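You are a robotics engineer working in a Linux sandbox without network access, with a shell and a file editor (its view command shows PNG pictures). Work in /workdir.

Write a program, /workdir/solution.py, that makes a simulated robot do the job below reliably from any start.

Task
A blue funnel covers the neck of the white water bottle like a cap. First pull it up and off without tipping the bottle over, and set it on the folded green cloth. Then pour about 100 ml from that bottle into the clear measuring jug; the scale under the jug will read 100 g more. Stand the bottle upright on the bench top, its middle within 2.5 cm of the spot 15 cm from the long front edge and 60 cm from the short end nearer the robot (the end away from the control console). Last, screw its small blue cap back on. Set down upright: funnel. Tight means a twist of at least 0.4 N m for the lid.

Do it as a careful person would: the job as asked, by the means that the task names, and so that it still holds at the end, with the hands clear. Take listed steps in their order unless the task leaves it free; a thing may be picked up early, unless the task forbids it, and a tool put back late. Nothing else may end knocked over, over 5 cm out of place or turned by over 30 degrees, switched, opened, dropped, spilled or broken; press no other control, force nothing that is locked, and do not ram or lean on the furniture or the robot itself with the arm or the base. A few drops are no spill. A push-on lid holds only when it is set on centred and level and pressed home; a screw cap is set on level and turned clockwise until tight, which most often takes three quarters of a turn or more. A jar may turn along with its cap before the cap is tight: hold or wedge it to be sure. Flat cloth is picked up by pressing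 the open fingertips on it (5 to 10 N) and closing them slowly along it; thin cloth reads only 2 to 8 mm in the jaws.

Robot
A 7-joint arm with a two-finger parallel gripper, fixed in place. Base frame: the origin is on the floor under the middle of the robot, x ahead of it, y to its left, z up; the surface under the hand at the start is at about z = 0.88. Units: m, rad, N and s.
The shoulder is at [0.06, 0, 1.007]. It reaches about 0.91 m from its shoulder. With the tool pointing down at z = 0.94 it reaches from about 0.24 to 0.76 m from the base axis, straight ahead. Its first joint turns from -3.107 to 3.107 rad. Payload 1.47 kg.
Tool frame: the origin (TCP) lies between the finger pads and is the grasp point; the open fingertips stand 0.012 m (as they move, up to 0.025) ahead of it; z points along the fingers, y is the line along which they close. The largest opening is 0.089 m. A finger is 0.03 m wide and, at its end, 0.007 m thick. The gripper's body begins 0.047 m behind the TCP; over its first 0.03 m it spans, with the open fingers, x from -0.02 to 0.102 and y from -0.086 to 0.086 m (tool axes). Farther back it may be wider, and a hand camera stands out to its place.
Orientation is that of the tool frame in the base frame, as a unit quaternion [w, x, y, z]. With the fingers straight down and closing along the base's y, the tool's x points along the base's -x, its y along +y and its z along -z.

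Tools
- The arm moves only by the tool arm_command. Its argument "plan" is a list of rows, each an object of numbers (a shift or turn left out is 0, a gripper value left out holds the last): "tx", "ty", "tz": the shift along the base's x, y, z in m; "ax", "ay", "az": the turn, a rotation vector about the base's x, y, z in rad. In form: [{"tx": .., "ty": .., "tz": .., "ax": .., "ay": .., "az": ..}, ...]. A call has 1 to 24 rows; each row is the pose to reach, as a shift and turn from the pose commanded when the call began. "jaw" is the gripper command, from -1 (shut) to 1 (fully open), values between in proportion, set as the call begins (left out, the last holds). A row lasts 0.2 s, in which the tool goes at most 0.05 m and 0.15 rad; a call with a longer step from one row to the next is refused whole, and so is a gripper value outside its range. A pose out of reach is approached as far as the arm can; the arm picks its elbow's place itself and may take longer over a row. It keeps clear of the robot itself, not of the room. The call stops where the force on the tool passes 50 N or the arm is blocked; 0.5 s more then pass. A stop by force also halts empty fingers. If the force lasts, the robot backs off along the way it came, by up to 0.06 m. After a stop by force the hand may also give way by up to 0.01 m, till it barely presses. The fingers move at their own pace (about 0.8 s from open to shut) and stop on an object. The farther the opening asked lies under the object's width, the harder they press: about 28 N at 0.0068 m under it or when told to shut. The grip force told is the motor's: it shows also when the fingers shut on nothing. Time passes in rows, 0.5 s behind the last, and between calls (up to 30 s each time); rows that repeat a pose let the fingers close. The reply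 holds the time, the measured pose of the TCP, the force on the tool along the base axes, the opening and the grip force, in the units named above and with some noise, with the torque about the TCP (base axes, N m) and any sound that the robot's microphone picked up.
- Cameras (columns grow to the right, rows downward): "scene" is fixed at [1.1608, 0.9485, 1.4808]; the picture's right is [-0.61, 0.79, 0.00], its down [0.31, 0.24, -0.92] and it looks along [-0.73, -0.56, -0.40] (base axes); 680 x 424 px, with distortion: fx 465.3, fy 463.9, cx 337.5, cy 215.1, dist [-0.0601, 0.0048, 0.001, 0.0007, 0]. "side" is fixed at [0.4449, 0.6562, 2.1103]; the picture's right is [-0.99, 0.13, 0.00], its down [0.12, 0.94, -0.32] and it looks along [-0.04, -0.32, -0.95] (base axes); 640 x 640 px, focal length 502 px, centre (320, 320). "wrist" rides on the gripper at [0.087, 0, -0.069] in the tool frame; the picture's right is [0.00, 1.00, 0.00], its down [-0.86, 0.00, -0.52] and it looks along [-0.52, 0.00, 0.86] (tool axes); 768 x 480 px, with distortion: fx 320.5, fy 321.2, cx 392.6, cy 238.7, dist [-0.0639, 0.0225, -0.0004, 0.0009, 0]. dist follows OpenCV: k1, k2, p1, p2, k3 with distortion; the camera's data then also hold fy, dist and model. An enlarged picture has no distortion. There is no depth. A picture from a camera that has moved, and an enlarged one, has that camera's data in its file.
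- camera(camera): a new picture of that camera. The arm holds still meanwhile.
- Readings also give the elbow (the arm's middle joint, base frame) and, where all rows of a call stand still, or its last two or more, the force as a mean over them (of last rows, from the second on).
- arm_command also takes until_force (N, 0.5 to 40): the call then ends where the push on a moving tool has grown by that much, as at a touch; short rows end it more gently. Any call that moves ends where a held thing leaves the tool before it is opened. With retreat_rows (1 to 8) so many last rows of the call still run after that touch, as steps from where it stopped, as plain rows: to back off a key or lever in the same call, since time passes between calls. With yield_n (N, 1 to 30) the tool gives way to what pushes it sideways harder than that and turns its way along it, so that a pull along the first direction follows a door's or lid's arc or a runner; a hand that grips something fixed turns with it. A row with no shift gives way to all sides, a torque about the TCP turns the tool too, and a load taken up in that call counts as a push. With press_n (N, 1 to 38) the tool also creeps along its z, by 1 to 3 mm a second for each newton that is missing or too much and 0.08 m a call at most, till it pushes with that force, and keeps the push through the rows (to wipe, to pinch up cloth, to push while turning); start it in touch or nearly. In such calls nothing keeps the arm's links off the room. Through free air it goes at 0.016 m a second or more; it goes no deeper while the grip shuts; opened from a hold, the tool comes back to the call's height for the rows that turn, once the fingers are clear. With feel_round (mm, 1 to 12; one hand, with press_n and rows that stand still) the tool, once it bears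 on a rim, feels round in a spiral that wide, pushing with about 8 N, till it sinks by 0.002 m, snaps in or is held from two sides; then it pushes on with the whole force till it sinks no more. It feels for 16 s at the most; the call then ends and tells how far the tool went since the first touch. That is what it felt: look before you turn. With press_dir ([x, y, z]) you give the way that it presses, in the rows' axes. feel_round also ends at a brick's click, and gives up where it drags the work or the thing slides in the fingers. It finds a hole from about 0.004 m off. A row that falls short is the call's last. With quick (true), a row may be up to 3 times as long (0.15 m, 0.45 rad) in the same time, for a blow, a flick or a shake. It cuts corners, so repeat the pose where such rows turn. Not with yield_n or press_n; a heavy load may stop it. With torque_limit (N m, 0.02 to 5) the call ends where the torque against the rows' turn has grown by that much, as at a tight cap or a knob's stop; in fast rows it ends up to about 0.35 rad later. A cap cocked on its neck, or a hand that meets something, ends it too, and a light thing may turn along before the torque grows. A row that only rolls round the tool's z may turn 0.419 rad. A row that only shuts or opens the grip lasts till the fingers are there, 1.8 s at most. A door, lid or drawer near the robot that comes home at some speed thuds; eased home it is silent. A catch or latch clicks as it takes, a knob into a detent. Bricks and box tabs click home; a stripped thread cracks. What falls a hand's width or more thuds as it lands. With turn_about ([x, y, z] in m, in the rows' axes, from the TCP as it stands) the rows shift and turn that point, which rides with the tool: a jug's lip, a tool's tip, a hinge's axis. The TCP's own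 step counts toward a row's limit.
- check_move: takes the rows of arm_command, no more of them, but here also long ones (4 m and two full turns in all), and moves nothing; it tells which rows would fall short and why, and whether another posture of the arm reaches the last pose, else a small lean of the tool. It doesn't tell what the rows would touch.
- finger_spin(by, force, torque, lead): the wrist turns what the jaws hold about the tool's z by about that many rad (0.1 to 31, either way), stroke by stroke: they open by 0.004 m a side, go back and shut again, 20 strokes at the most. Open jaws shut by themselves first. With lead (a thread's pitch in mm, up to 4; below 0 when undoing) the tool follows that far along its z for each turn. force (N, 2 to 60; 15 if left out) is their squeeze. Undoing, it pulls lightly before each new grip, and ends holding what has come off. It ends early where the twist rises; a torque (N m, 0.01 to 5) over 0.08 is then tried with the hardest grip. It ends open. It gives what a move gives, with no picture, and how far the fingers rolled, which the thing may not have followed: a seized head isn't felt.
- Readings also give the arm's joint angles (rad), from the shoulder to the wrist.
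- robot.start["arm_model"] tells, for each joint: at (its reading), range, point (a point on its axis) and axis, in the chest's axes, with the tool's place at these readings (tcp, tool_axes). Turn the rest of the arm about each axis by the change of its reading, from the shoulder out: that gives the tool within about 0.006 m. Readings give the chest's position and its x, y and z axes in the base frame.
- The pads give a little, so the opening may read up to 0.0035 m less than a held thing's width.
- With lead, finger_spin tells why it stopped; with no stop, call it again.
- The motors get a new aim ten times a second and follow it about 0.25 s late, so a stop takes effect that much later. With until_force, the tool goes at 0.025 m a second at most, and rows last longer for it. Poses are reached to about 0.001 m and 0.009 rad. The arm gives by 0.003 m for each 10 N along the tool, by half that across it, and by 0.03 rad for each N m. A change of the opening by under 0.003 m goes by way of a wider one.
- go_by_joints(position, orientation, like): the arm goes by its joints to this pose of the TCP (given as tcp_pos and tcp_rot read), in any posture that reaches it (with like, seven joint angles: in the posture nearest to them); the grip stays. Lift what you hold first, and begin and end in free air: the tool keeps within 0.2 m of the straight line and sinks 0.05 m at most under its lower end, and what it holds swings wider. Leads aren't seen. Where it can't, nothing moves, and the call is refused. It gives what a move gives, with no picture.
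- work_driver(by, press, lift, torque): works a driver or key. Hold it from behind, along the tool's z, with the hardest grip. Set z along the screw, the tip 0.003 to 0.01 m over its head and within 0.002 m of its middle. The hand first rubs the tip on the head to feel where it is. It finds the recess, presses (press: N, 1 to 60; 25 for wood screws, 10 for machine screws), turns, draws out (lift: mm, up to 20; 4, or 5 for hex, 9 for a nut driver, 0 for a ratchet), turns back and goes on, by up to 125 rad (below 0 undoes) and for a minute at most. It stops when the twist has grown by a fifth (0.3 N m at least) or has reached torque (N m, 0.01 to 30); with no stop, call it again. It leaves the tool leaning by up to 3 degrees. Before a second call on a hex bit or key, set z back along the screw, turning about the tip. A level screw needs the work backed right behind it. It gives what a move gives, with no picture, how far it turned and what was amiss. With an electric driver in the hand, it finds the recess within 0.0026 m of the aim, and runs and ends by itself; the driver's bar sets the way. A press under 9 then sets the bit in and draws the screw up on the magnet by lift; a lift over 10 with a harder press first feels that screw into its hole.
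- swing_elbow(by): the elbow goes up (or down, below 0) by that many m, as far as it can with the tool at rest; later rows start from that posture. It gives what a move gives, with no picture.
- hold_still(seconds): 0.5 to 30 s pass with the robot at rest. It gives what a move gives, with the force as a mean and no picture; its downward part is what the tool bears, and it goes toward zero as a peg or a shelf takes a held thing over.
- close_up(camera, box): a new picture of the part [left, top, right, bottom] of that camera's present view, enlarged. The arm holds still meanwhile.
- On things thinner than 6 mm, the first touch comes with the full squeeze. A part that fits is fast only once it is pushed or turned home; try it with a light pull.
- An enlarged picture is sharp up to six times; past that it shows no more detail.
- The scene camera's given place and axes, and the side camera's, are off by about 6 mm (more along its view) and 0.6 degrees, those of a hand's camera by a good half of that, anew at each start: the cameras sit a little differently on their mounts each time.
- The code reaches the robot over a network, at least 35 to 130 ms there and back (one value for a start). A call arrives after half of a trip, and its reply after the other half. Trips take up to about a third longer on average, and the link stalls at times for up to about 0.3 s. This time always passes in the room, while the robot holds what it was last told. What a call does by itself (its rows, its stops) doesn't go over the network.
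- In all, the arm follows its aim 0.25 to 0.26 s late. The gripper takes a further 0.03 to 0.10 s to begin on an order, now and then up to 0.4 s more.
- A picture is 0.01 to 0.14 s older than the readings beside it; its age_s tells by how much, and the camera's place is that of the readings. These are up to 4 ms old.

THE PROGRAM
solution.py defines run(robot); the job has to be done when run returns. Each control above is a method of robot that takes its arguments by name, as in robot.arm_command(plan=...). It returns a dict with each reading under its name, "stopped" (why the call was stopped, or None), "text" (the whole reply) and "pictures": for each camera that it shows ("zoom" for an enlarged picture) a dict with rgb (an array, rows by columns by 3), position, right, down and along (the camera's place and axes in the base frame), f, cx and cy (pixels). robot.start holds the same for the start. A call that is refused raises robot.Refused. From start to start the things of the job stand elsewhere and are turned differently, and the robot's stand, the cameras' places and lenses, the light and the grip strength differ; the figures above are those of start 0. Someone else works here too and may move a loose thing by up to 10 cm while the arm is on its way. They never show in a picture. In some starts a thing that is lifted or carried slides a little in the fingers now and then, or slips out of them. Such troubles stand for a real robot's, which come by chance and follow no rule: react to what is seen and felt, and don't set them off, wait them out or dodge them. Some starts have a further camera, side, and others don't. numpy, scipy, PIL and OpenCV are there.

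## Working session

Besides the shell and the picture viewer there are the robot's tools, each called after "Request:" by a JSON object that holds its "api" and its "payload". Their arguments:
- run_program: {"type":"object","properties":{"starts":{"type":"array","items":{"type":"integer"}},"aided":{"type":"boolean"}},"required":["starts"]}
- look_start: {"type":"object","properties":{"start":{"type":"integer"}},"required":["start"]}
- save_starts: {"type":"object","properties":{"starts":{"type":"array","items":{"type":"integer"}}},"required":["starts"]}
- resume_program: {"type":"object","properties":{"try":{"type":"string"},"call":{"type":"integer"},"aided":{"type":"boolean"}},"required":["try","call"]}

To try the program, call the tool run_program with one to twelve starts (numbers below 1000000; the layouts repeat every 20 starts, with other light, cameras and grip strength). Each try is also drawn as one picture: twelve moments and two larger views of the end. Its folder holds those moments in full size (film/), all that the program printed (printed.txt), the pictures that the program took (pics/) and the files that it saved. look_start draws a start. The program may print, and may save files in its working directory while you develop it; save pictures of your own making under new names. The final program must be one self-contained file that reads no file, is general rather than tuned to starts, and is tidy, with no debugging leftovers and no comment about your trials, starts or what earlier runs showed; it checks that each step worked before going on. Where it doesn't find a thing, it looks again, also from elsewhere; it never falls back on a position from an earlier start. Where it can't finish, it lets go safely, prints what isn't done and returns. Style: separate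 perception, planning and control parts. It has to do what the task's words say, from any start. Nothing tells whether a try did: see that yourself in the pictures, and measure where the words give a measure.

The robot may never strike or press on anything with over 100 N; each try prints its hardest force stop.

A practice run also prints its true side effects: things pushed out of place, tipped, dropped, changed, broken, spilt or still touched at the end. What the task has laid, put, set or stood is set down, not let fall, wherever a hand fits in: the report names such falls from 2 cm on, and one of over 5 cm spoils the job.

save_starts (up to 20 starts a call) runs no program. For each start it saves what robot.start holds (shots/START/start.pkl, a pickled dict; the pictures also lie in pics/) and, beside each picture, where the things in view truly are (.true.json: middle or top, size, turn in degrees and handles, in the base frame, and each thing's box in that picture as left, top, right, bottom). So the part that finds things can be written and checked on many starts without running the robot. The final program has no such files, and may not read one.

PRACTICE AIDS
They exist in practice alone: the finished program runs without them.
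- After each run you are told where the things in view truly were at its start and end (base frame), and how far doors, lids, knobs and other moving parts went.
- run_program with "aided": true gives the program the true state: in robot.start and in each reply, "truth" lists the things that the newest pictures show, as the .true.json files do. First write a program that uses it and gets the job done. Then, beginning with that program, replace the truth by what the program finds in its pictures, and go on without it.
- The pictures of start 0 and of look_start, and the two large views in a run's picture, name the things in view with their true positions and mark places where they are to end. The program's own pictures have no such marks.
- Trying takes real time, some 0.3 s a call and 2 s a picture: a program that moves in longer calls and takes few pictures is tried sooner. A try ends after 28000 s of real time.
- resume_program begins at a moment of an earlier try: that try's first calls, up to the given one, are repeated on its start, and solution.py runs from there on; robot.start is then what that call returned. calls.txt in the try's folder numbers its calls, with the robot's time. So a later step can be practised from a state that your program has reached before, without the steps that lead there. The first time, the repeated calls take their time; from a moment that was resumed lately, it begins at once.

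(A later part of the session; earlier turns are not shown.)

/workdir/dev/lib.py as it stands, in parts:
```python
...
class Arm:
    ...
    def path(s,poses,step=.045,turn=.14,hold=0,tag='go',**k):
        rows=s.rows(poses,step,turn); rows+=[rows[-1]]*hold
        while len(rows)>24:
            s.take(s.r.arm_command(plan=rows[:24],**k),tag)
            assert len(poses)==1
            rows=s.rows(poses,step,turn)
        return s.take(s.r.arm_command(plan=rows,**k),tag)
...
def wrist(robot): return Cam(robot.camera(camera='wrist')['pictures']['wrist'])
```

```bash
cd /workdir; cat src/f_job.py
```

```text
# ======================================================================================
# The job
# ======================================================================================

GRIP_WIDTHS = {"funnel": (0.008, 0.026), "bottle": (0.064, 0.076), "cap": (0.029, 0.038)}
FINDERS = {"funnel": find_funnel, "cloth": find_cloth, "cap": find_cap, "bottle": find_bottle,
           "capped bottle": find_capped_bottle}
CARRY_LIFTS = {"funnel": FUNNEL_CARRY_LIFT, "bottle": BOTTLE_CARRY_LIFT, "cap": 0.03}
CAP_OPENING, PRESS_OPENING, EMPTY_OPENING = 0.053, 0.014, 0.004
SPOT_TOLERANCE, POUR_TOLERANCE = 0.012, 6.0
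GRAMS_PER_NEWTON = 1000 / 9.81


class Job:
    """The steps. Each begins by looking and ends by checking, so that it can be run again after trouble."""

    def __init__(self, robot):
        self.robot = robot
        self.arm = Arm(robot)
        self.eye = Eye(robot, self.arm)
        self.model = ArmModel(robot.start)
        self.places = {}
        self.bench = self.spot = self.display = None
        self.held = self.home = None
        self.hold = self.pitch_error = self.cap_in_hand = None
        self.empty_reading = self.full_weight = None

    # ---------------------------------------------------------------- getting about

    def room(self, without=()):
        shapes = {"funnel": (FUNNEL_HEIGHT, 0.02), "bottle": (CAPPED_HEIGHT, BOTTLE_RADIUS), "jug": (0.0, 0.072)}
        things = [(self.places[name] + height * UP, radius) for name, (height, radius) in shapes.items()
                  if name in self.places and name not in without]
        return Room(things) if self.bench is None else Room(things, self.bench[0], self.bench[2])

    @property
    def safe_z(self):
        """The height from which the arm may swing by its joints."""
        return 0.11 + max([top[2] for top, _ in self.room().things], default=BENCH_Z + FUNNEL_SEAT + FUNNEL_HEIGHT)

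    def rise(self):
        position, axes = self.arm.pose
        if position[2] < self.safe_z - 0.01:
            routes = [[raised((position, axes), self.safe_z - 0.07),
                       (at_height(position - inward * heading(self.model.radial(position)), self.safe_z), axes)]
                      for inward in (0.0, 0.06, 0.12, -0.06)]
            self.arm.move(*next(filter(self.arm.can_go, routes), routes[0]))

    def enter(self, ways):
        """Swings the empty hand to the beginning of the best way that the arm can really go."""
        self.rise()
        for way in islice(best_first(ways), 10):
            if self.arm.jump(way.route[0], way.first) and (len(way.route) == 1 or self.arm.can_go(way.route[1:])):
                return way
        raise Trouble("no way found for the arm")

    def choose(self, options):
        """The best way on from the present posture."""
        for way in best_first(self.model.judged(options, self.room(without=[self.held]), self.arm.joints)):
            if self.arm.can_go(way.route):
                return way
        raise Trouble(f"no way found for the arm with the {self.held}")

    # ---------------------------------------------------------------- looking

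    def view(self, target, distance=0.24, swing=0):
        self.enter(self.model.judged(view_options(self.model, target, distance, self.safe_z, swing), self.room()))
        return self.eye.look()

    def search(self, name, find, last_seen=None):
        """Looks from one place after another until find gives something."""
        for target, swing in search_targets(self.model, last_seen):
            try:
                found = find([self.view(target, swing=swing)])
            except Trouble:
                continue
            if found is not None:
                return found
        raise Trouble(f"the {name} was not found")

    def locate(self, name):
        self.places[name] = self.search(name, FINDERS[name], self.places.get(name))
        return self.places[name]

    def sight(self, name, find, lookout, aside):
        """Finds a thing past the held one, from the lookout or else from a little aside."""
        ahead = bearing(lookout[1][:, 2])
        for shift in [np.zeros(3)] + [aside * heading(angle) for angle in around(ahead, 180, 90, -90)]:
            if self.arm.can_go([shifted(lookout, shift)]):
                self.carry(shifted(lookout, shift))
                seen = find()
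                if seen is not None:
                    self.places[name] = seen
                    return seen
        raise Trouble(f"the {name} is not seen past the {self.held}")

    def survey(self):
        """Calibrates the camera and finds the things and the bench's edges."""
        pictures = [self.eye.latest]
        for pose in survey_poses(self.model):
            if any(self.arm.jump(pose, joints) for joints in self.model.postures(pose)):
                pictures.append(self.eye.look())
        calibrate_mount(pictures)
        for name in ("funnel", "cloth", "cap"):
            found = FINDERS[name](pictures)
            self.places[name] = self.locate(name) if found is None else found
        self.places["bottle"] = at_height(self.places["funnel"], BENCH_Z)
        self.display = find_display(pictures) or self.search("scale", find_display)
        self.places["jug"] = at_height(self.plate(), BENCH_Z + SCALE_HEIGHT + JUG_HEIGHT)

        def find_edges(more):
            pictures.extend(more)
            return find_bench(pictures, self.places.values())

        self.bench = find_edges([]) or self.search("bench's corner", find_edges, self.display[0])
        corner, along, inward = self.bench
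        self.spot = corner + SPOT_FROM_END * along + SPOT_FROM_FRONT * inward

    def plate(self):
        middle, along = self.display
        return middle + DISPLAY_TO_PLATE * heading(along + np.pi / 2)

    # ---------------------------------------------------------------- picking up and setting down

    def approach(self, name, ways_to, stages):
        """Goes along the first stages of a way to a thing, looking at each; starts over if it is not where it was.

        Gives the way, shifted to where the thing was last seen.
        """
        for _ in range(5):
            planned = self.places[name]
            way = self.enter(ways_to(planned))
            shift = np.zeros(3)
            for stage, pose in enumerate(way.route[:stages]):
                if stage:
                    pose = shifted(pose, shift)
                    (self.arm.creep if pose[0][2] < BENCH_Z + BOTTLE_HEIGHT else self.arm.move)(pose)
                seen = FINDERS[name]([self.eye.look()])
                if seen is None or norm(seen - planned) > 0.015:
                    break
                self.places[name], shift = seen, seen - planned
            else:
                return [shifted(pose, shift) for pose in way.route]
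            if stage:
                self.arm.move(*way.route[stage - 1::-1])
            self.places[name] = self.locate(name) if seen is None else seen
        raise Trouble(f"the {name} could not be approached")

    def grip(self, name):
        self.home = self.arm.pose
        self.arm.set_jaws(0.0)
        self.held = name
        self.check_grip()
        self.arm.ease_sideways()

    def check_grip(self):
        least, most = GRIP_WIDTHS[self.held]
        if not least < self.arm.opening < most:
            raise Trouble(f"the {self.held} is not held at its full width")

    def carry(self, *route):
        self.arm.move(*route, step=0.03, angle=0.1)
        self.check_grip()

    def release(self):
        self.arm.set_jaws(CAP_OPENING if self.held == "cap" else FULL_OPENING)
        self.held = None

    def lower(self, pose):
        """Lowers the held thing at a pose until it is borne; gives how far above the pose that was."""
        self.carry(shifted(pose, 0.02 * UP))
        if not self.arm.touch_down(0.04, 5.0 if self.held == "bottle" else 2.5):
            raise Trouble(f"the {self.held} met nothing to stand on")
        return self.arm.pose[0][2] - pose[0][2]

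    def put_back(self):
        """Carries the held thing back, climbing as it goes, and lowers it where it was taken from."""
        if apart(self.arm.pose[0], self.home[0]) > 0.01:
            first = shifted(self.arm.pose, 0.03 * UP)
            last = raised(shifted(self.home, CARRY_LIFTS[self.held] * UP), first[0][2])
            self.arm.move(first, *[raised(pose, min(last[0][2], first[0][2] + 0.018 * number))
                                   for number, pose in enumerate(steps_between(first, last, 0.02, 0.1), 1)])
        near = shifted(self.home, 0.05 * UP)
        if self.arm.pose[0][2] < near[0][2] or not self.arm.send([near], step=0.005, until_force=3.0):
            self.arm.touch_down(self.arm.pose[0][2] - self.home[0][2] + 0.015, 3.0)

    def let_go(self):
        """Sets down what is still between the fingers, however poorly held, and draws the hand clear."""
        if self.held and self.arm.opening > EMPTY_OPENING:
            self.put_back()
        self.release()
        if self.arm.pose[0][2] < self.safe_z - 0.01:
            self.arm.send([backed(self.arm.pose, 0.08)], step=0.02)
        self.rise()
        self.arm.set_jaws(FULL_OPENING)

    # ---------------------------------------------------------------- the funnel

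    def move_funnel(self):
        def ways_to(foot):
            options = funnel_pick_options(self.model, foot, self.places["cloth"], self.safe_z)
            return self.model.judged(options, self.room(without=["funnel"]))

        self.locate("cloth")
        self.locate("funnel")
        route = self.approach("funnel", ways_to, 3)
        if self.places["funnel"][2] > BENCH_Z + FUNNEL_SEAT / 2:
            self.places["bottle"] = at_height(self.places["funnel"], BENCH_Z)
        self.arm.creep(route[3])
        self.grip("funnel")
        self.carry(raised(self.arm.pose, route[4][0][2]))

        pitch = np.arcsin(-self.arm.pose[1][2, 2])
        for _ in range(4):
            planned = self.places["cloth"]
            way = self.choose(funnel_put_options(self.model, planned, pitch))
            seen = self.sight("cloth", lambda: find_cloth([self.eye.look()]), way.route[0], 0.1)
            if apart(seen, planned) < 0.012:
                break
        else:
            raise Trouble("the cloth does not stay put")
        self.carry(*way.route[:2])
        self.lower(way.choice)
        self.release()
        self.places["funnel"] = way.choice[0] - FUNNEL_GRIP_HEIGHT * UP
        self.arm.move(backed(self.arm.pose, 0.16), step=0.02)
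        self.check_funnel()

    def check_funnel(self):
        picture = self.eye.look()
        for name in ("funnel", "cloth"):
            seen = FINDERS[name]([picture])
            self.places[name] = self.locate(name) if seen is None else seen
        if apart(self.places["funnel"], self.places["cloth"]) > CLOTH_SIDE / 2 - FUNNEL_RADIUS + 0.005:
            raise Trouble("the funnel is not on the cloth")

    # ---------------------------------------------------------------- the bottle

    def pick_bottle(self, ways_to):
        route = self.approach("bottle", ways_to, 3)
        self.arm.creep(route[3])
        self.grip("bottle")
        self.pitch_error = None
        self.check_hold()
        for pose in steps_between(self.arm.pose, raised(self.arm.pose, route[4][0][2]), 0.03, 0.1):
            self.carry(pose)
            self.check_hold()

    def check_hold(self, slide=0.012):
        """Sees how the bottle sits in the hand now; gives the picture with the bottle masked out."""
        picture = self.eye.look()
        found = find_held_ring(picture, BOTTLE_GRIP_PITCH)
        if found is None:
            raise Trouble("the bottle is not seen in the hand")
        if self.pitch_error is None:
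            self.pitch_error = found[1] - np.arcsin(-picture.tool[2, 2])
        self.hold = BottleHold(found[0], found[1] - self.pitch_error)
        if self.hold.ring[0] < BottleHold.intended().ring[0] - slide:
            raise Trouble("the bottle has slid down in the fingers")
        return self.hold.masked(picture)

    def read_jug(self, pictures):
        """Where the jug stands, with the scale read anew; or None."""
        jug = find_jug(pictures, self.plate())
        picture = self.eye.zoom(self.display[0], 0.05)
        self.display = find_display([picture]) or find_display(pictures) or self.display
        reading = read_scale(picture, self.display)
        if jug is None or reading is None:
            return None
        if self.empty_reading is None:
            self.empty_reading = reading
        return jug

    def pour_water(self):
        self.places["jug"] = self.search("jug on its scale", self.read_jug, self.places["jug"])
        self.locate("bottle")

        def ways_to(foot):
            pours = pour_options(BottleHold.intended(), self.places["jug"], self.display, self.eye.latest)
            return bottle_pick_ways(self.model, self.room(without=["bottle"]), foot, self.spot, pours)

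        def find_past_bottle():
            return find_jug([self.check_hold()], self.plate(), least=0.4)

        self.pick_bottle(ways_to)
        for _ in range(4):
            pour = self.choose(pour_options(self.hold, self.places["jug"], self.display, self.eye.latest)).choice
            if apart(self.sight("jug", find_past_bottle, pour.lookout(self.hold), 0.05), pour.jug) < 0.01:
                return self.tip_out(pour)
        raise Trouble("the jug does not stay put")

    def poured(self):
        """Grams poured: by the scale where it can be read, else by what the bottle has lost in weight."""
        reading = read_scale(self.eye.zoom(self.display[0], 0.045), self.display)
        weight = -self.arm.rest(8.0 if reading is None else 0.5)[2]
        lost = (self.full_weight - weight) * GRAMS_PER_NEWTON
        if reading is None:
            return lost
        if abs(reading - self.empty_reading - lost) > 70:
            raise Trouble("the scale does not gain what the bottle loses")
        return reading - self.empty_reading

    def tip_out(self, pour):
        """Tips the bottle step by step, allowing for the water that is still to come, until enough is in the jug."""
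        grams_per_degree, flow_lag, stream_push = 20.0, 3.0, 2.0
        tilt = rad(60)
        self.carry(pour.pose(self.hold, 0.0), *pour.way(self.hold, 0.0, tilt))
        try:
            if self.full_weight is None:
                self.full_weight = -self.arm.rest(12.0)[2]
            self.check_hold()
            while (grams := self.poured()) < POUR_GRAMS - POUR_TOLERANCE:
                first, rate = grams, 0.0
                while grams + 0.8 * rate < POUR_GRAMS + stream_push * min(rate, 1.0):
                    to_come = POUR_GRAMS + stream_push + 4 - grams - flow_lag * rate
                    still_dry = grams < first + 2 and to_come > 60
                    degrees = 2.0 if still_dry else np.clip(0.5 * to_come / grams_per_degree, 0.0, 1.0)
                    tilt += rad(max(degrees, 0.2 if rate < 0.7 else 0.0))
                    if tilt > rad(100):
                        raise Trouble("too little water runs out")
                    before, time = grams, self.arm.readings["clock"]
                    self.arm.move(pour.pose(self.hold, tilt), settle=0)
                    grams = self.poured()
                    rate = max(grams - before, 0.0) / (self.arm.readings["clock"] - time)
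                self.arm.move(pour.pose(self.hold, tilt - rad(5)))
                self.arm.rest(2.0)
                tilt -= rad(1.5)
        finally:
            self.arm.move(*pour.way(self.hold, tilt, 0.0), pour.lookout(self.hold), step=0.03, angle=0.1)
        print(f"The jug has gained {grams:.0f} g.")

    def stand_bottle(self):
        if self.held is None:
            if apart(self.locate("cap"), self.spot) < BOTTLE_RADIUS + CAP_RADIUS + 0.02:
                self.shift_cap()
            self.locate("bottle")
            self.pick_bottle(lambda foot: self.model.judged(bottle_repick_options(self.model, foot, self.spot),
                                                            self.room(without=["bottle"])))
        way = self.choose(bottle_put_options(self.model, self.hold, self.spot))
        azimuth = bearing(way.choice[1][:, 2])
        self.carry(way.route[0], shifted(way.choice, 0.05 * UP))
        self.check_hold(slide=np.inf)
        if self.lower(self.hold.upright(self.spot, azimuth)) > CAP_HEIGHT / 2:
            self.check_hold(slide=np.inf)
            if self.arm.pose[0][2] - self.hold.upright(self.spot, azimuth)[0][2] > CAP_HEIGHT / 2:
                raise Trouble("the bottle's foot stops short of the bench")
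        self.release()
        self.places["bottle"] = self.spot
        self.arm.move(backed(self.arm.pose, 0.075), step=0.015)
        self.arm.move(*way.route[3:])
        self.check_bottle(find_bottle([self.eye.look()]))

    def check_bottle(self, seen):
        self.places["bottle"] = self.locate("bottle") if seen is None else seen
        if apart(self.places["bottle"], self.spot) > SPOT_TOLERANCE:
            raise Trouble("the bottle is not on its spot")

    # ---------------------------------------------------------------- the cap

    def shift_cap(self):
        """Takes the cap to a place with room round it."""
        taken = [self.spot] + [self.places[name] for name in ("bottle", "funnel", "cloth", "jug")]

        def ways_to(foot):
            options = cap_shift_options(self.model, foot, free_place(self.model, self.room(), foot, taken), self.safe_z)
            return self.model.judged(options, self.room())

        self.arm.set_jaws(CAP_OPENING)
        route = self.approach("cap", ways_to, 3)
        self.arm.creep(route[3])
        self.grip("cap")
        self.carry(route[4], route[5])
        self.arm.touch_down(0.03, 2.5)
        self.release()
        self.places["cap"] = self.places["cap"] + at_height(route[5][0] - route[4][0], 0.0)
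        self.arm.move(route[6], step=0.02)

    def centre_on(self, name, views, height):
        """Where a thing stands, as the mean of two opposite views, in which the camera's errors cancel; or None."""
        seen = []
        for route in views:
            self.arm.move(*route)
            seen.append(FINDERS[name]([self.eye.zoom(self.places[name] + height * UP, 0.045)]))
            if seen[-1] is None or apart(seen[-1], self.places[name]) > 0.012:
                return None
        self.places[name] = np.mean(seen, axis=0)
        return self.places[name]

    def pick_cap(self):
        self.arm.set_jaws(CAP_OPENING)
        for _ in range(4):
            planned = self.locate("cap")
            options = cap_pick_options(self.model, planned, self.safe_z)
            ways = list(islice(best_first(self.model.judged(options, self.room())), 4))
            if not ways:
                self.shift_cap()
                continue
            route = self.enter(ways).route
            foot = self.centre_on("cap", [route[1:2], route[2:4]], CAP_HEIGHT / 2)
            if foot is None:
                continue
            self.arm.move(shifted(route[4], foot - planned))
            seen = find_cap([self.eye.look()])
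            if seen is not None and apart(seen, foot) < 0.005:
                break
            self.arm.move(route[3])
        else:
            raise Trouble("the cap could not be approached")
        self.arm.creep(shifted(route[5], foot - planned + 0.008 * UP))
        if not self.arm.touch_down(0.025, 3.0) or self.arm.pose[0][2] > route[5][0][2] + 0.004:
            raise Trouble("the fingers did not reach the bench beside the cap")
        self.arm.trim((at_height(foot, self.arm.pose[0][2] + CAP_GRIP_HEIGHT - FINGERTIP), route[5][1]))
        self.grip("cap")
        self.cap_in_hand = None
        self.check_held_cap()

    def check_held_cap(self, slide=0.0022):
        """Sees that the cap sits in the hand as when it was gripped; gives the picture and the cap's foot."""
        picture = self.eye.zoom(self.arm.pose[0] - 0.05 * UP, 0.045)
        cap = find_held_cap(picture, self.home[0][2] - BENCH_Z)
        if cap is None:
            raise Trouble("the cap is not seen in its place in the hand")
        if self.cap_in_hand is None:
            self.cap_in_hand = (cap - picture.tcp) @ picture.tool
        if norm((cap - picture.tcp) @ picture.tool - self.cap_in_hand) > slide:
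            raise Trouble("the cap has slid in the fingers")
        return picture, cap

    def aim_cap(self, z, axes):
        """Where the tool must be at height z for the held cap to be right over the neck, as seen from higher up."""
        self.carry(raised(self.arm.pose, z + 0.005))
        self.carry((at_height(self.places["bottle"], z + 0.022), axes))
        picture, cap = self.check_held_cap()
        foot = find_bottle([picture])
        if foot is None:
            raise Trouble("the neck is not seen under the cap")
        self.places["bottle"] = foot
        return at_height(foot + picture.tcp - cap, z)

    def set_cap_on(self):
        """Lowers the cap at one place after another round the neck's middle until it sinks over the rim."""
        if apart(self.locate("bottle"), self.spot) > SPOT_TOLERANCE + 0.003:
            self.stand_bottle()
        self.pick_cap()
        on_rim = self.home[0][2] + BOTTLE_HEIGHT
        axes = tool_axes(self.model.radial(self.places["bottle"]), np.pi / 2)
        for attempt in range(27):
            if attempt % 3 == 0:
                aim = self.aim_cap(on_rim + 0.003, axes)
            self.arm.trim((aim + 0.00045 * np.sqrt(attempt) * heading(2.4 * attempt), axes))
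            if not self.arm.touch_down(0.02, 3.0):
                raise Trouble("the cap did not meet the neck")
            if self.arm.pose[0][2] < on_rim - 0.0055:
                self.check_held_cap(slide=0.003)
                self.release()
                self.places["capped bottle"] = self.places["bottle"]
                return self.arm.move(shifted(self.arm.pose, 0.04 * UP), step=0.015)
            self.arm.move(raised(self.arm.pose, aim[2]), settle=0)
            self.check_grip()
        raise Trouble("the cap does not go over the neck")

    def over_cap(self):
        """Brings the open, upright hand over the middle of the cap on the bottle; gives the cap's top."""
        self.arm.set_jaws(CAP_OPENING)
        for _ in range(4):
            options = over_neck_options(self.model, self.places["capped bottle"], self.safe_z)
            route = self.enter(self.model.judged(options, self.room())).route
            foot = self.centre_on("capped bottle", [route[1:2], route[2:]], CAPPED_HEIGHT - CAP_HEIGHT / 2)
            if foot is not None:
                self.places["bottle"] = foot
                return foot + CAPPED_HEIGHT * UP
            self.places["bottle"] = self.locate("capped bottle")
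        raise Trouble("the cap on the bottle could not be approached")

    def hover(self, top, height):
        """Stands the upright tool with its fingertips at a height over the cap's top."""
        self.arm.trim((top + (FINGERTIP + height) * UP, tool_axes(bearing(self.arm.pose[1][:, 0]), np.pi / 2)))

    def turn_cap(self, top, way):
        """One stroke with the cap between the pads, clockwise for way 1; tells whether the cap went hard."""
        self.arm.wind_back(-2.6 * way)
        self.hover(top, 0.006)
        self.arm.creep(shifted(self.arm.pose, -0.015 * UP))
        self.grip("cap")
        hard = self.arm.twist_gripped(5.2 * way, 20.0, 0.14 if way > 0 else 0.3)
        top = at_height(self.arm.pose[0], top[2])
        if hard and apart(top, self.spot) > SPOT_TOLERANCE + 0.003:
            lifted = shifted(self.arm.pose, 0.03 * UP)
            self.carry(lifted, (at_height(self.spot, lifted[0][2]), lifted[1]))
            self.arm.touch_down(0.05, 5.0)
            self.places["capped bottle"] = self.spot
        self.release()
        self.arm.move(shifted(self.arm.pose, 0.025 * UP), step=0.015)
        return hard

    def run_cap_down(self):
        """Turns the cap until it seats."""
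        top = self.over_cap()
        if not any(self.turn_cap(top, 1) for _ in range(3)):
            raise Trouble("the cap turns without seating")

    def tighten_cap(self):
        """Twists the cap with the fingertips pressed on its top, so that the bottle's foot grips the bench."""
        for margin in (0.05, 0.035, 0.02, 0.01):
            top = self.over_cap()
            self.arm.set_jaws(PRESS_OPENING)
            self.hover(top, 0.007)
            if not self.arm.touch_down(0.012, 3.0):
                raise Trouble("the cap's top is not felt")
            if self.arm.pose[0][2] - FINGERTIP - top[2] > 0.005:
                self.hover(top, 0.012)
                self.arm.set_jaws(CAP_OPENING)
                self.turn_cap(top, -1)
                raise Trouble("the cap sits too high on its thread")
            tight = self.arm.twist_pressed(0.6, 47.0, TIGHT_TORQUE + margin)
            self.hover(at_height(self.arm.pose[0], top[2]), 0.02)
            if tight:
                return
        raise Trouble("the twist on the cap does not rise to tight")

    def screw_cap(self):
        self.run_cap_down()
        self.tighten_cap()
        self.arm.set_jaws(FULL_OPENING)
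        if apart(self.locate("capped bottle"), self.spot) > SPOT_TOLERANCE + 0.006:
            raise Trouble("the capped bottle is not on its spot")


def succeeds(what, action):
    try:
        action()
    except Exception as trouble:
        print(f"Trouble as I tried to {what}: {trouble}")
        return False
    return True


def run(robot):
    job = Job(robot)
    steps = [("find the things", job.survey), ("set the funnel on the cloth", job.move_funnel),
             ("pour the water", job.pour_water), ("stand the bottle on its spot", job.stand_bottle),
             ("set the cap on", job.set_cap_on), ("screw the cap tight", job.screw_cap)]
    for number, (what, step) in enumerate(steps):
        for _ in range(6):
            if succeeds(what, step):
                break
            succeeds("let go", job.let_go)
        else:
            print("Not done: " + "; ".join(what for what, _ in steps[number:]))
            return
    print("Done.")
```

```bash
cd /workdir; python3 - <<'E'
from PIL import Image, ImageDraw
import glob, os
def sheet(run, lo, hi, out, cols=4):
    fs=[f for f in sorted(glob.glob(f'runs/{run}/pics/*.png')) if lo<=int(os.path.basename(f)[:3])<=hi]
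    rows=(len(fs)+cols-1)//cols
    W=Image.new('RGB',(480*cols,300*rows))
    for i,f in enumerate(fs):
        im=Image.open(f).convert('RGB'); im.thumbnail((480,300))
        ImageDraw.Draw(im).text((5,5),os.path.basename(f),fill=(255,0,0))
        W.paste(im,((i%cols)*480,(i//cols)*300))
    W.save(out)
for r in ('041_start6009','041_start7103'):
    print(r,[os.path.basename(f)[:-4] for f in sorted(glob.glob(f'runs/{r}/pics/*.png'))])
a=Image.open('runs/041_start10477/pics/327_wrist.png').convert('RGB').crop((570,60,768,220)).resize((792,640),Image.LANCZOS)
f=sorted(glob.glob('runs/041_start6004/pics/*wrist.png'))[-1]
b=Image.open(f).convert('RGB').crop((570,120,768,280)).resize((792,640),Image.LANCZOS)
W=Image.new('RGB',(1584,640));W.paste(a,(0,0));W.paste(b,(792,0));W.save('/tmp/marks.png')
E
```

```text
041_start6009 ['000_scene', '000_side', '000_wrist', '003_wrist', '007_wrist', '011_wrist', '015_wrist', '019_wrist', '022_wrist', '026_wrist', '030_wrist', '035_wrist', '037_wrist', '040_wrist', '050_wrist', '058_wrist', '064_wrist', '065_zoom', '070_wrist', '075_wrist', '077_wrist', '081_wrist', '086_wrist', '088_wrist', '090_wrist', '092_wrist', '095_wrist', '097_wrist', '099_wrist', '103_wrist', '108_wrist', '109_zoom', '112_zoom', '115_zoom', '118_zoom', '121_zoom', '125_zoom', '128_zoom', '131_zoom', '134_zoom', '137_zoom', '141_zoom', '144_zoom', '147_zoom', '150_zoom', '153_zoom', '157_zoom', '160_zoom', '163_zoom', '166_zoom', '171_zoom', '178_wrist', '187_wrist', '192_wrist', '199_wrist', '202_wrist', '206_wrist', '208_wrist', '212_wrist', '216_wrist', '218_wrist', '220_wrist', '222_wrist', '225_wrist', '227_wrist', '229_wrist', '232_wrist', '239_wrist', '242_wrist', '246_wrist', '251_zoom', '255_zoom', '257_wrist', '265_zoom', '269_zoom', '283_wrist',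 '288_wrist', '293_zoom', '296_zoom', '298_wrist', '305_zoom', '308_zoom', '322_wrist', '327_wrist', '332_zoom', '335_zoom', '337_wrist', '344_zoom', '347_zoom', '365_zoom', '373_zoom', '383_zoom', '387_zoom', '405_zoom', '409_zoom', '435_wrist']
041_start7103 ['000_scene', '000_side', '000_wrist', '003_wrist', '007_wrist', '010_wrist', '014_wrist', '018_wrist', '021_wrist', '025_wrist', '028_wrist', '034_wrist', '036_wrist', '039_wrist', '049_wrist', '056_wrist', '062_wrist', '063_zoom', '067_wrist', '072_wrist', '074_wrist', '078_wrist', '083_wrist', '085_wrist', '087_wrist', '089_wrist', '091_wrist', '094_wrist', '096_wrist', '100_wrist', '105_wrist', '106_zoom', '109_zoom', '112_zoom', '115_zoom', '118_zoom', '122_zoom', '125_zoom', '128_zoom', '131_zoom', '135_zoom', '138_zoom', '141_zoom', '144_zoom', '147_zoom', '150_zoom', '154_zoom', '157_zoom', '161_zoom', '167_wrist', '174_wrist', '179_wrist', '182_wrist', '187_wrist', '189_wrist', '192_wrist', '197_wrist', '199_wrist', '201_wrist', '203_wrist', '205_wrist', '207_wrist', '209_wrist', '213_wrist', '219_wrist', '223_wrist', '227_wrist', '232_zoom', '236_zoom', '238_wrist', '246_zoom', '250_zoom', '254_zoom', '265_zoom', '268_zoom', '286_zoom', '290_zoom', '313_zoom', '316_zoom', '336_wrist']
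```

View /tmp/marks.png

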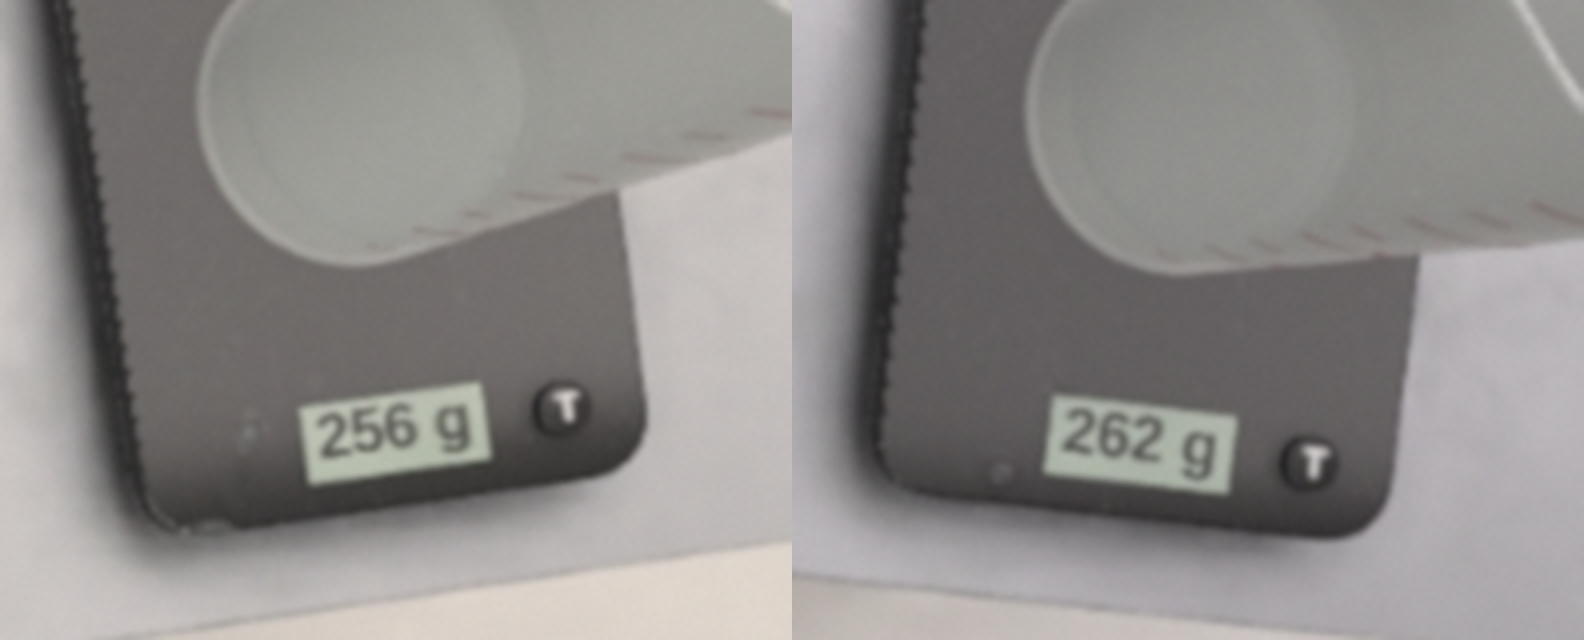

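```bash
cd /workdir; cat > dev/sheet.py <<'E'
import sys, glob, os
from PIL import Image, ImageDraw
def sheet(run, lo, hi, out, cols=4, w=480, h=300):
    fs=[f for f in sorted(glob.glob(f'runs/{run}/pics/*.png')) if lo<=int(os.path.basename(f)[:3])<=hi]
    rows=(len(fs)+cols-1)//cols
    W=Image.new('RGB',(w*cols,h*rows))
    for i,f in enumerate(fs):
        im=Image.open(f).convert('RGB'); im.thumbnail((w,h))
        ImageDraw.Draw(im).text((5,5),os.path.basename(f),fill=(255,0,0))
        W.paste(im,((i%cols)*w,(i//cols)*h))
    W.save(out)
if __name__=='__main__':
    a=sys.argv
    sheet(a[1],int(a[2]),int(a[3]),a[4],*[int(x) for x in a[5:]])
E
python3 dev/sheet.py 041_start6009 171 212 /tmp/s1.png 3 640 400; python3 dev/sheet.py 041_start7103 161 197 /tmp/s2.png 3 640 400;  python3 dev/sheet.py 041_start10477 120 200 /tmp/s3.png 6 320 260
```

```text
(no output)
```

View /tmp/s1.png

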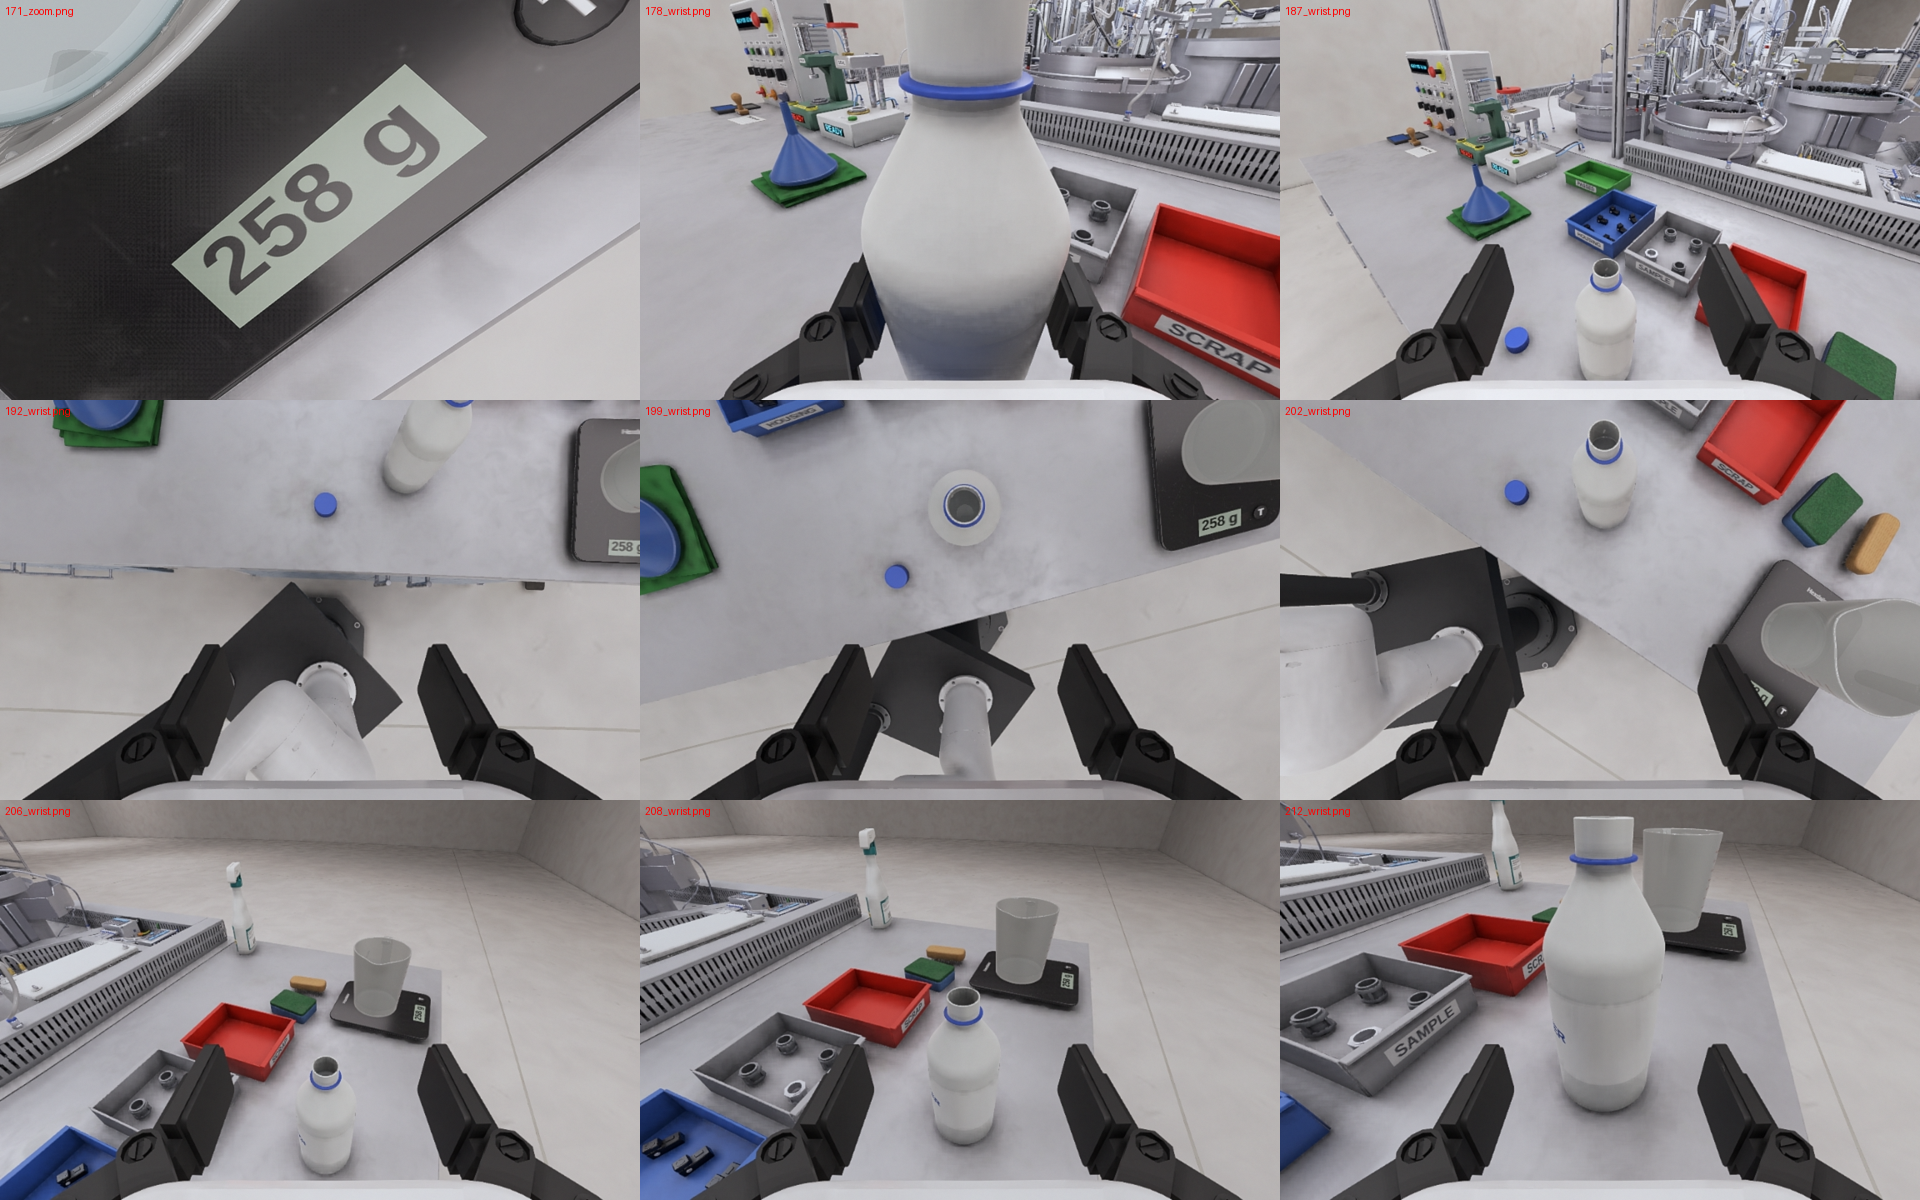

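View /tmp/s2.png

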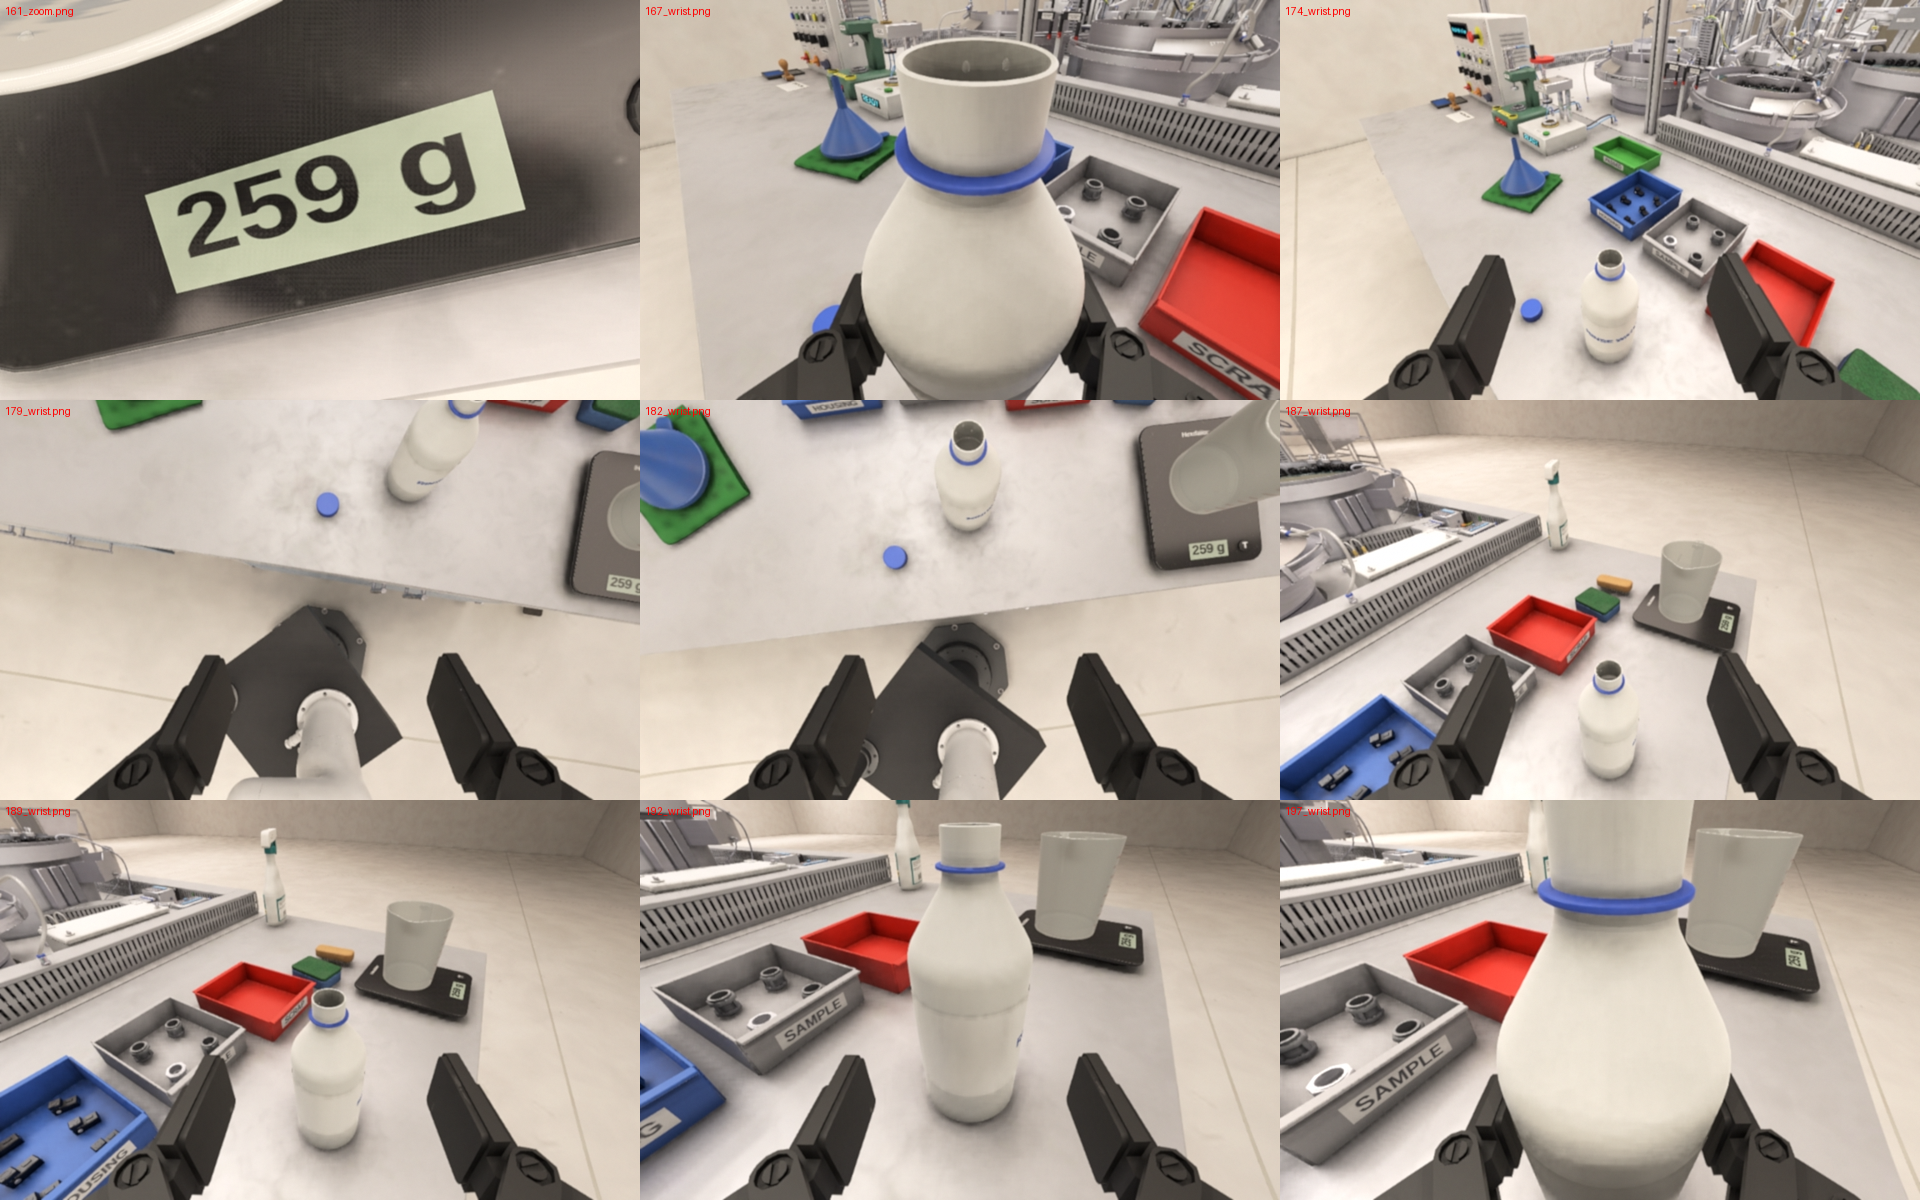

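View /tmp/s3.png

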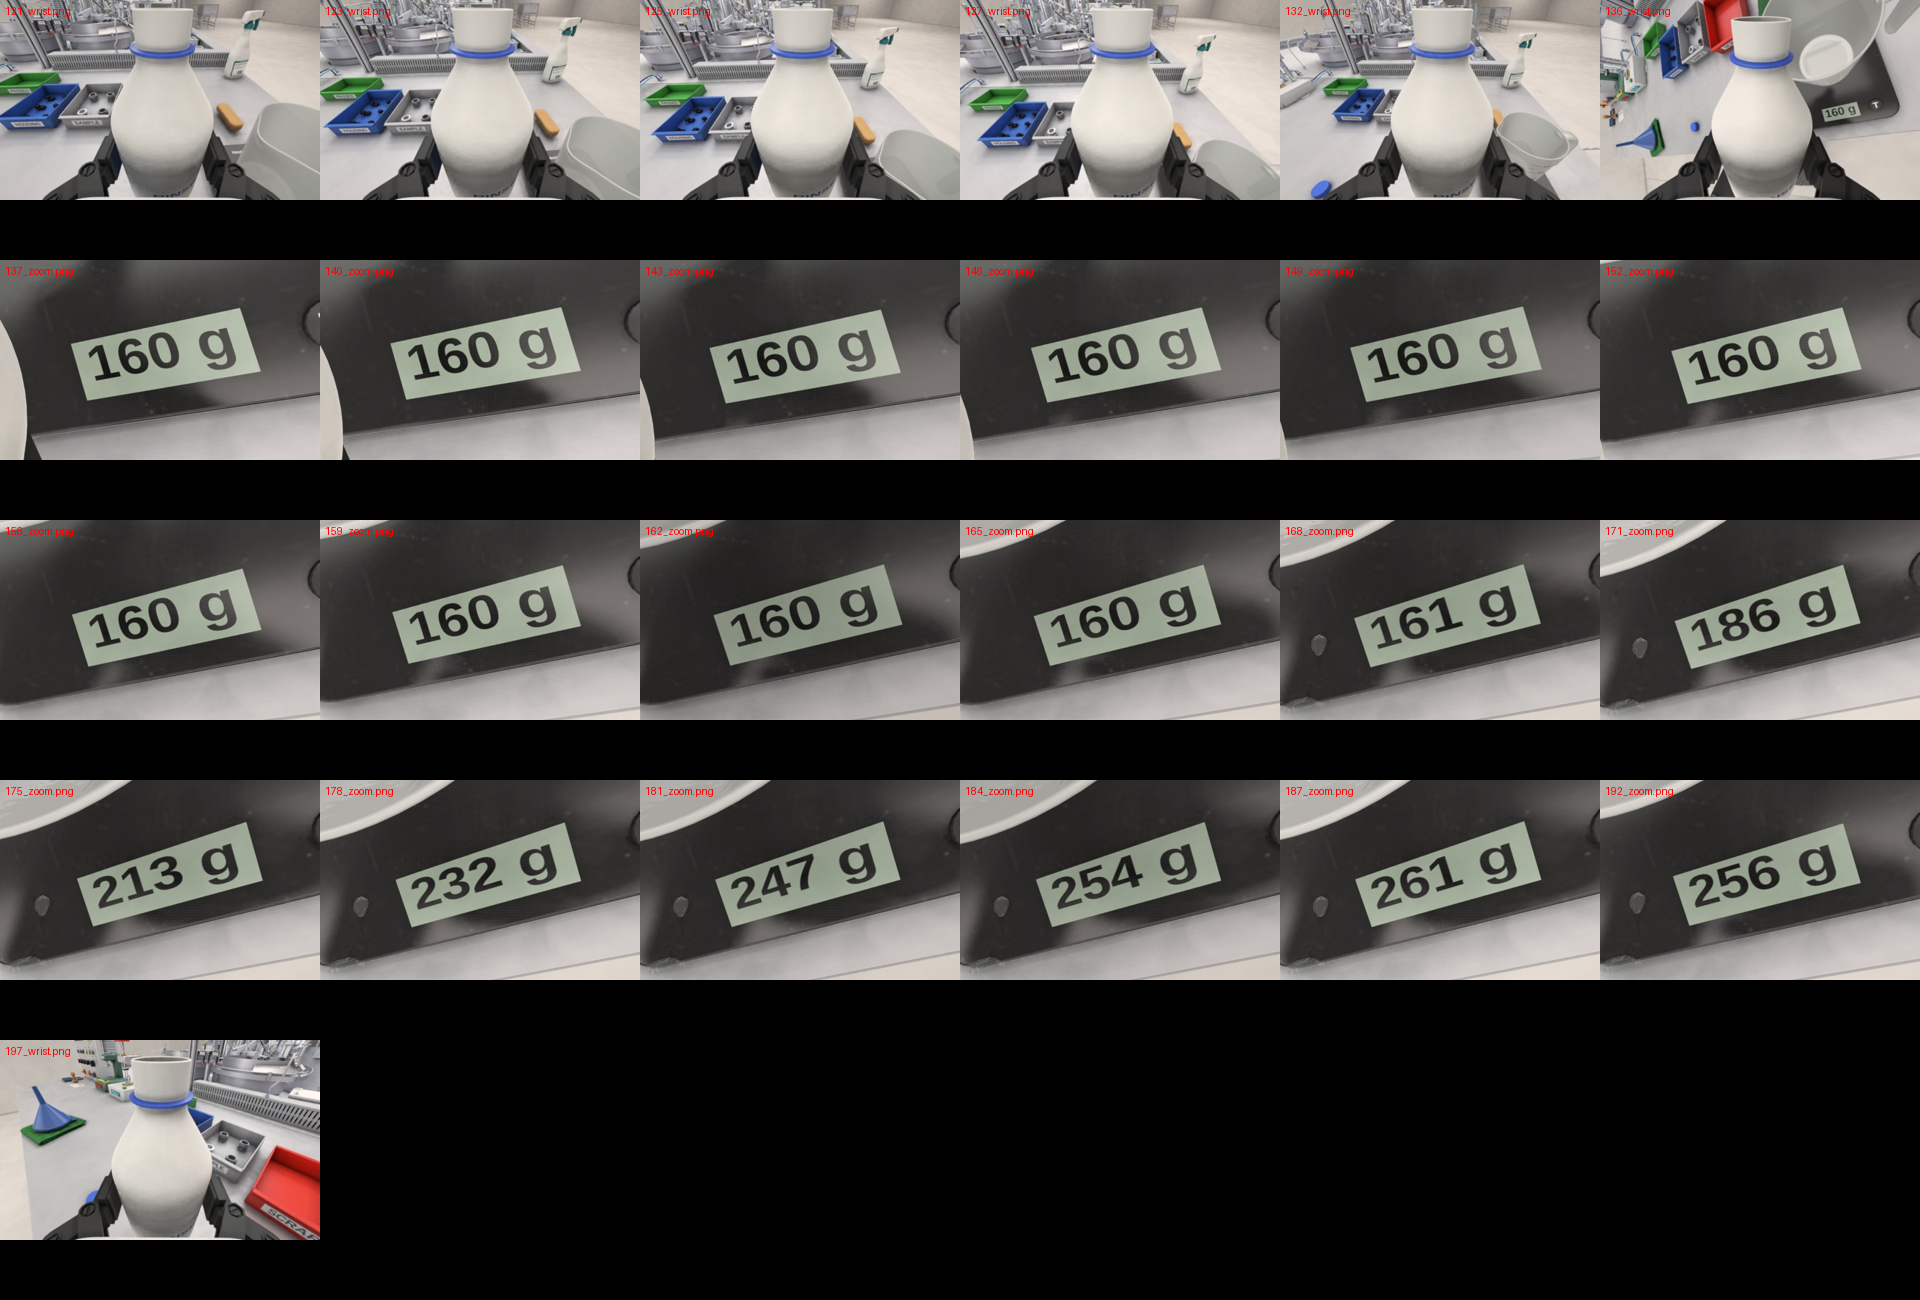

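```bash
cd /workdir; python3 - <<'E'
from PIL import Image, ImageDraw
import glob, os, json
runs=sorted(glob.glob('runs/04[01]_start*'))
W=Image.new('RGB',(1920,4*300))
for i,r in enumerate(runs):
    fs=sorted(glob.glob(r+'/pics/*.png'))
    # last zoom of the longest run of zooms
    best=[];cur=[]
    for f in fs:
        if f.endswith('zoom.png'): cur.append(f)
        else: cur=[]
        if len(cur)>len(best): best=list(cur)
    im=Image.open(best[-1]).convert('RGB').resize((320,200))
    im=im.point(lambda v:int(255*(v/255)**0.7))
    ImageDraw.Draw(im).text((5,5),r[5:],fill=(255,0,0))
    W.paste(im,((i%6)*320,(i//6)*200))
W.crop((0,0,1920,800)).save('/tmp/drops.png')
E
```

```text
(no output)
```

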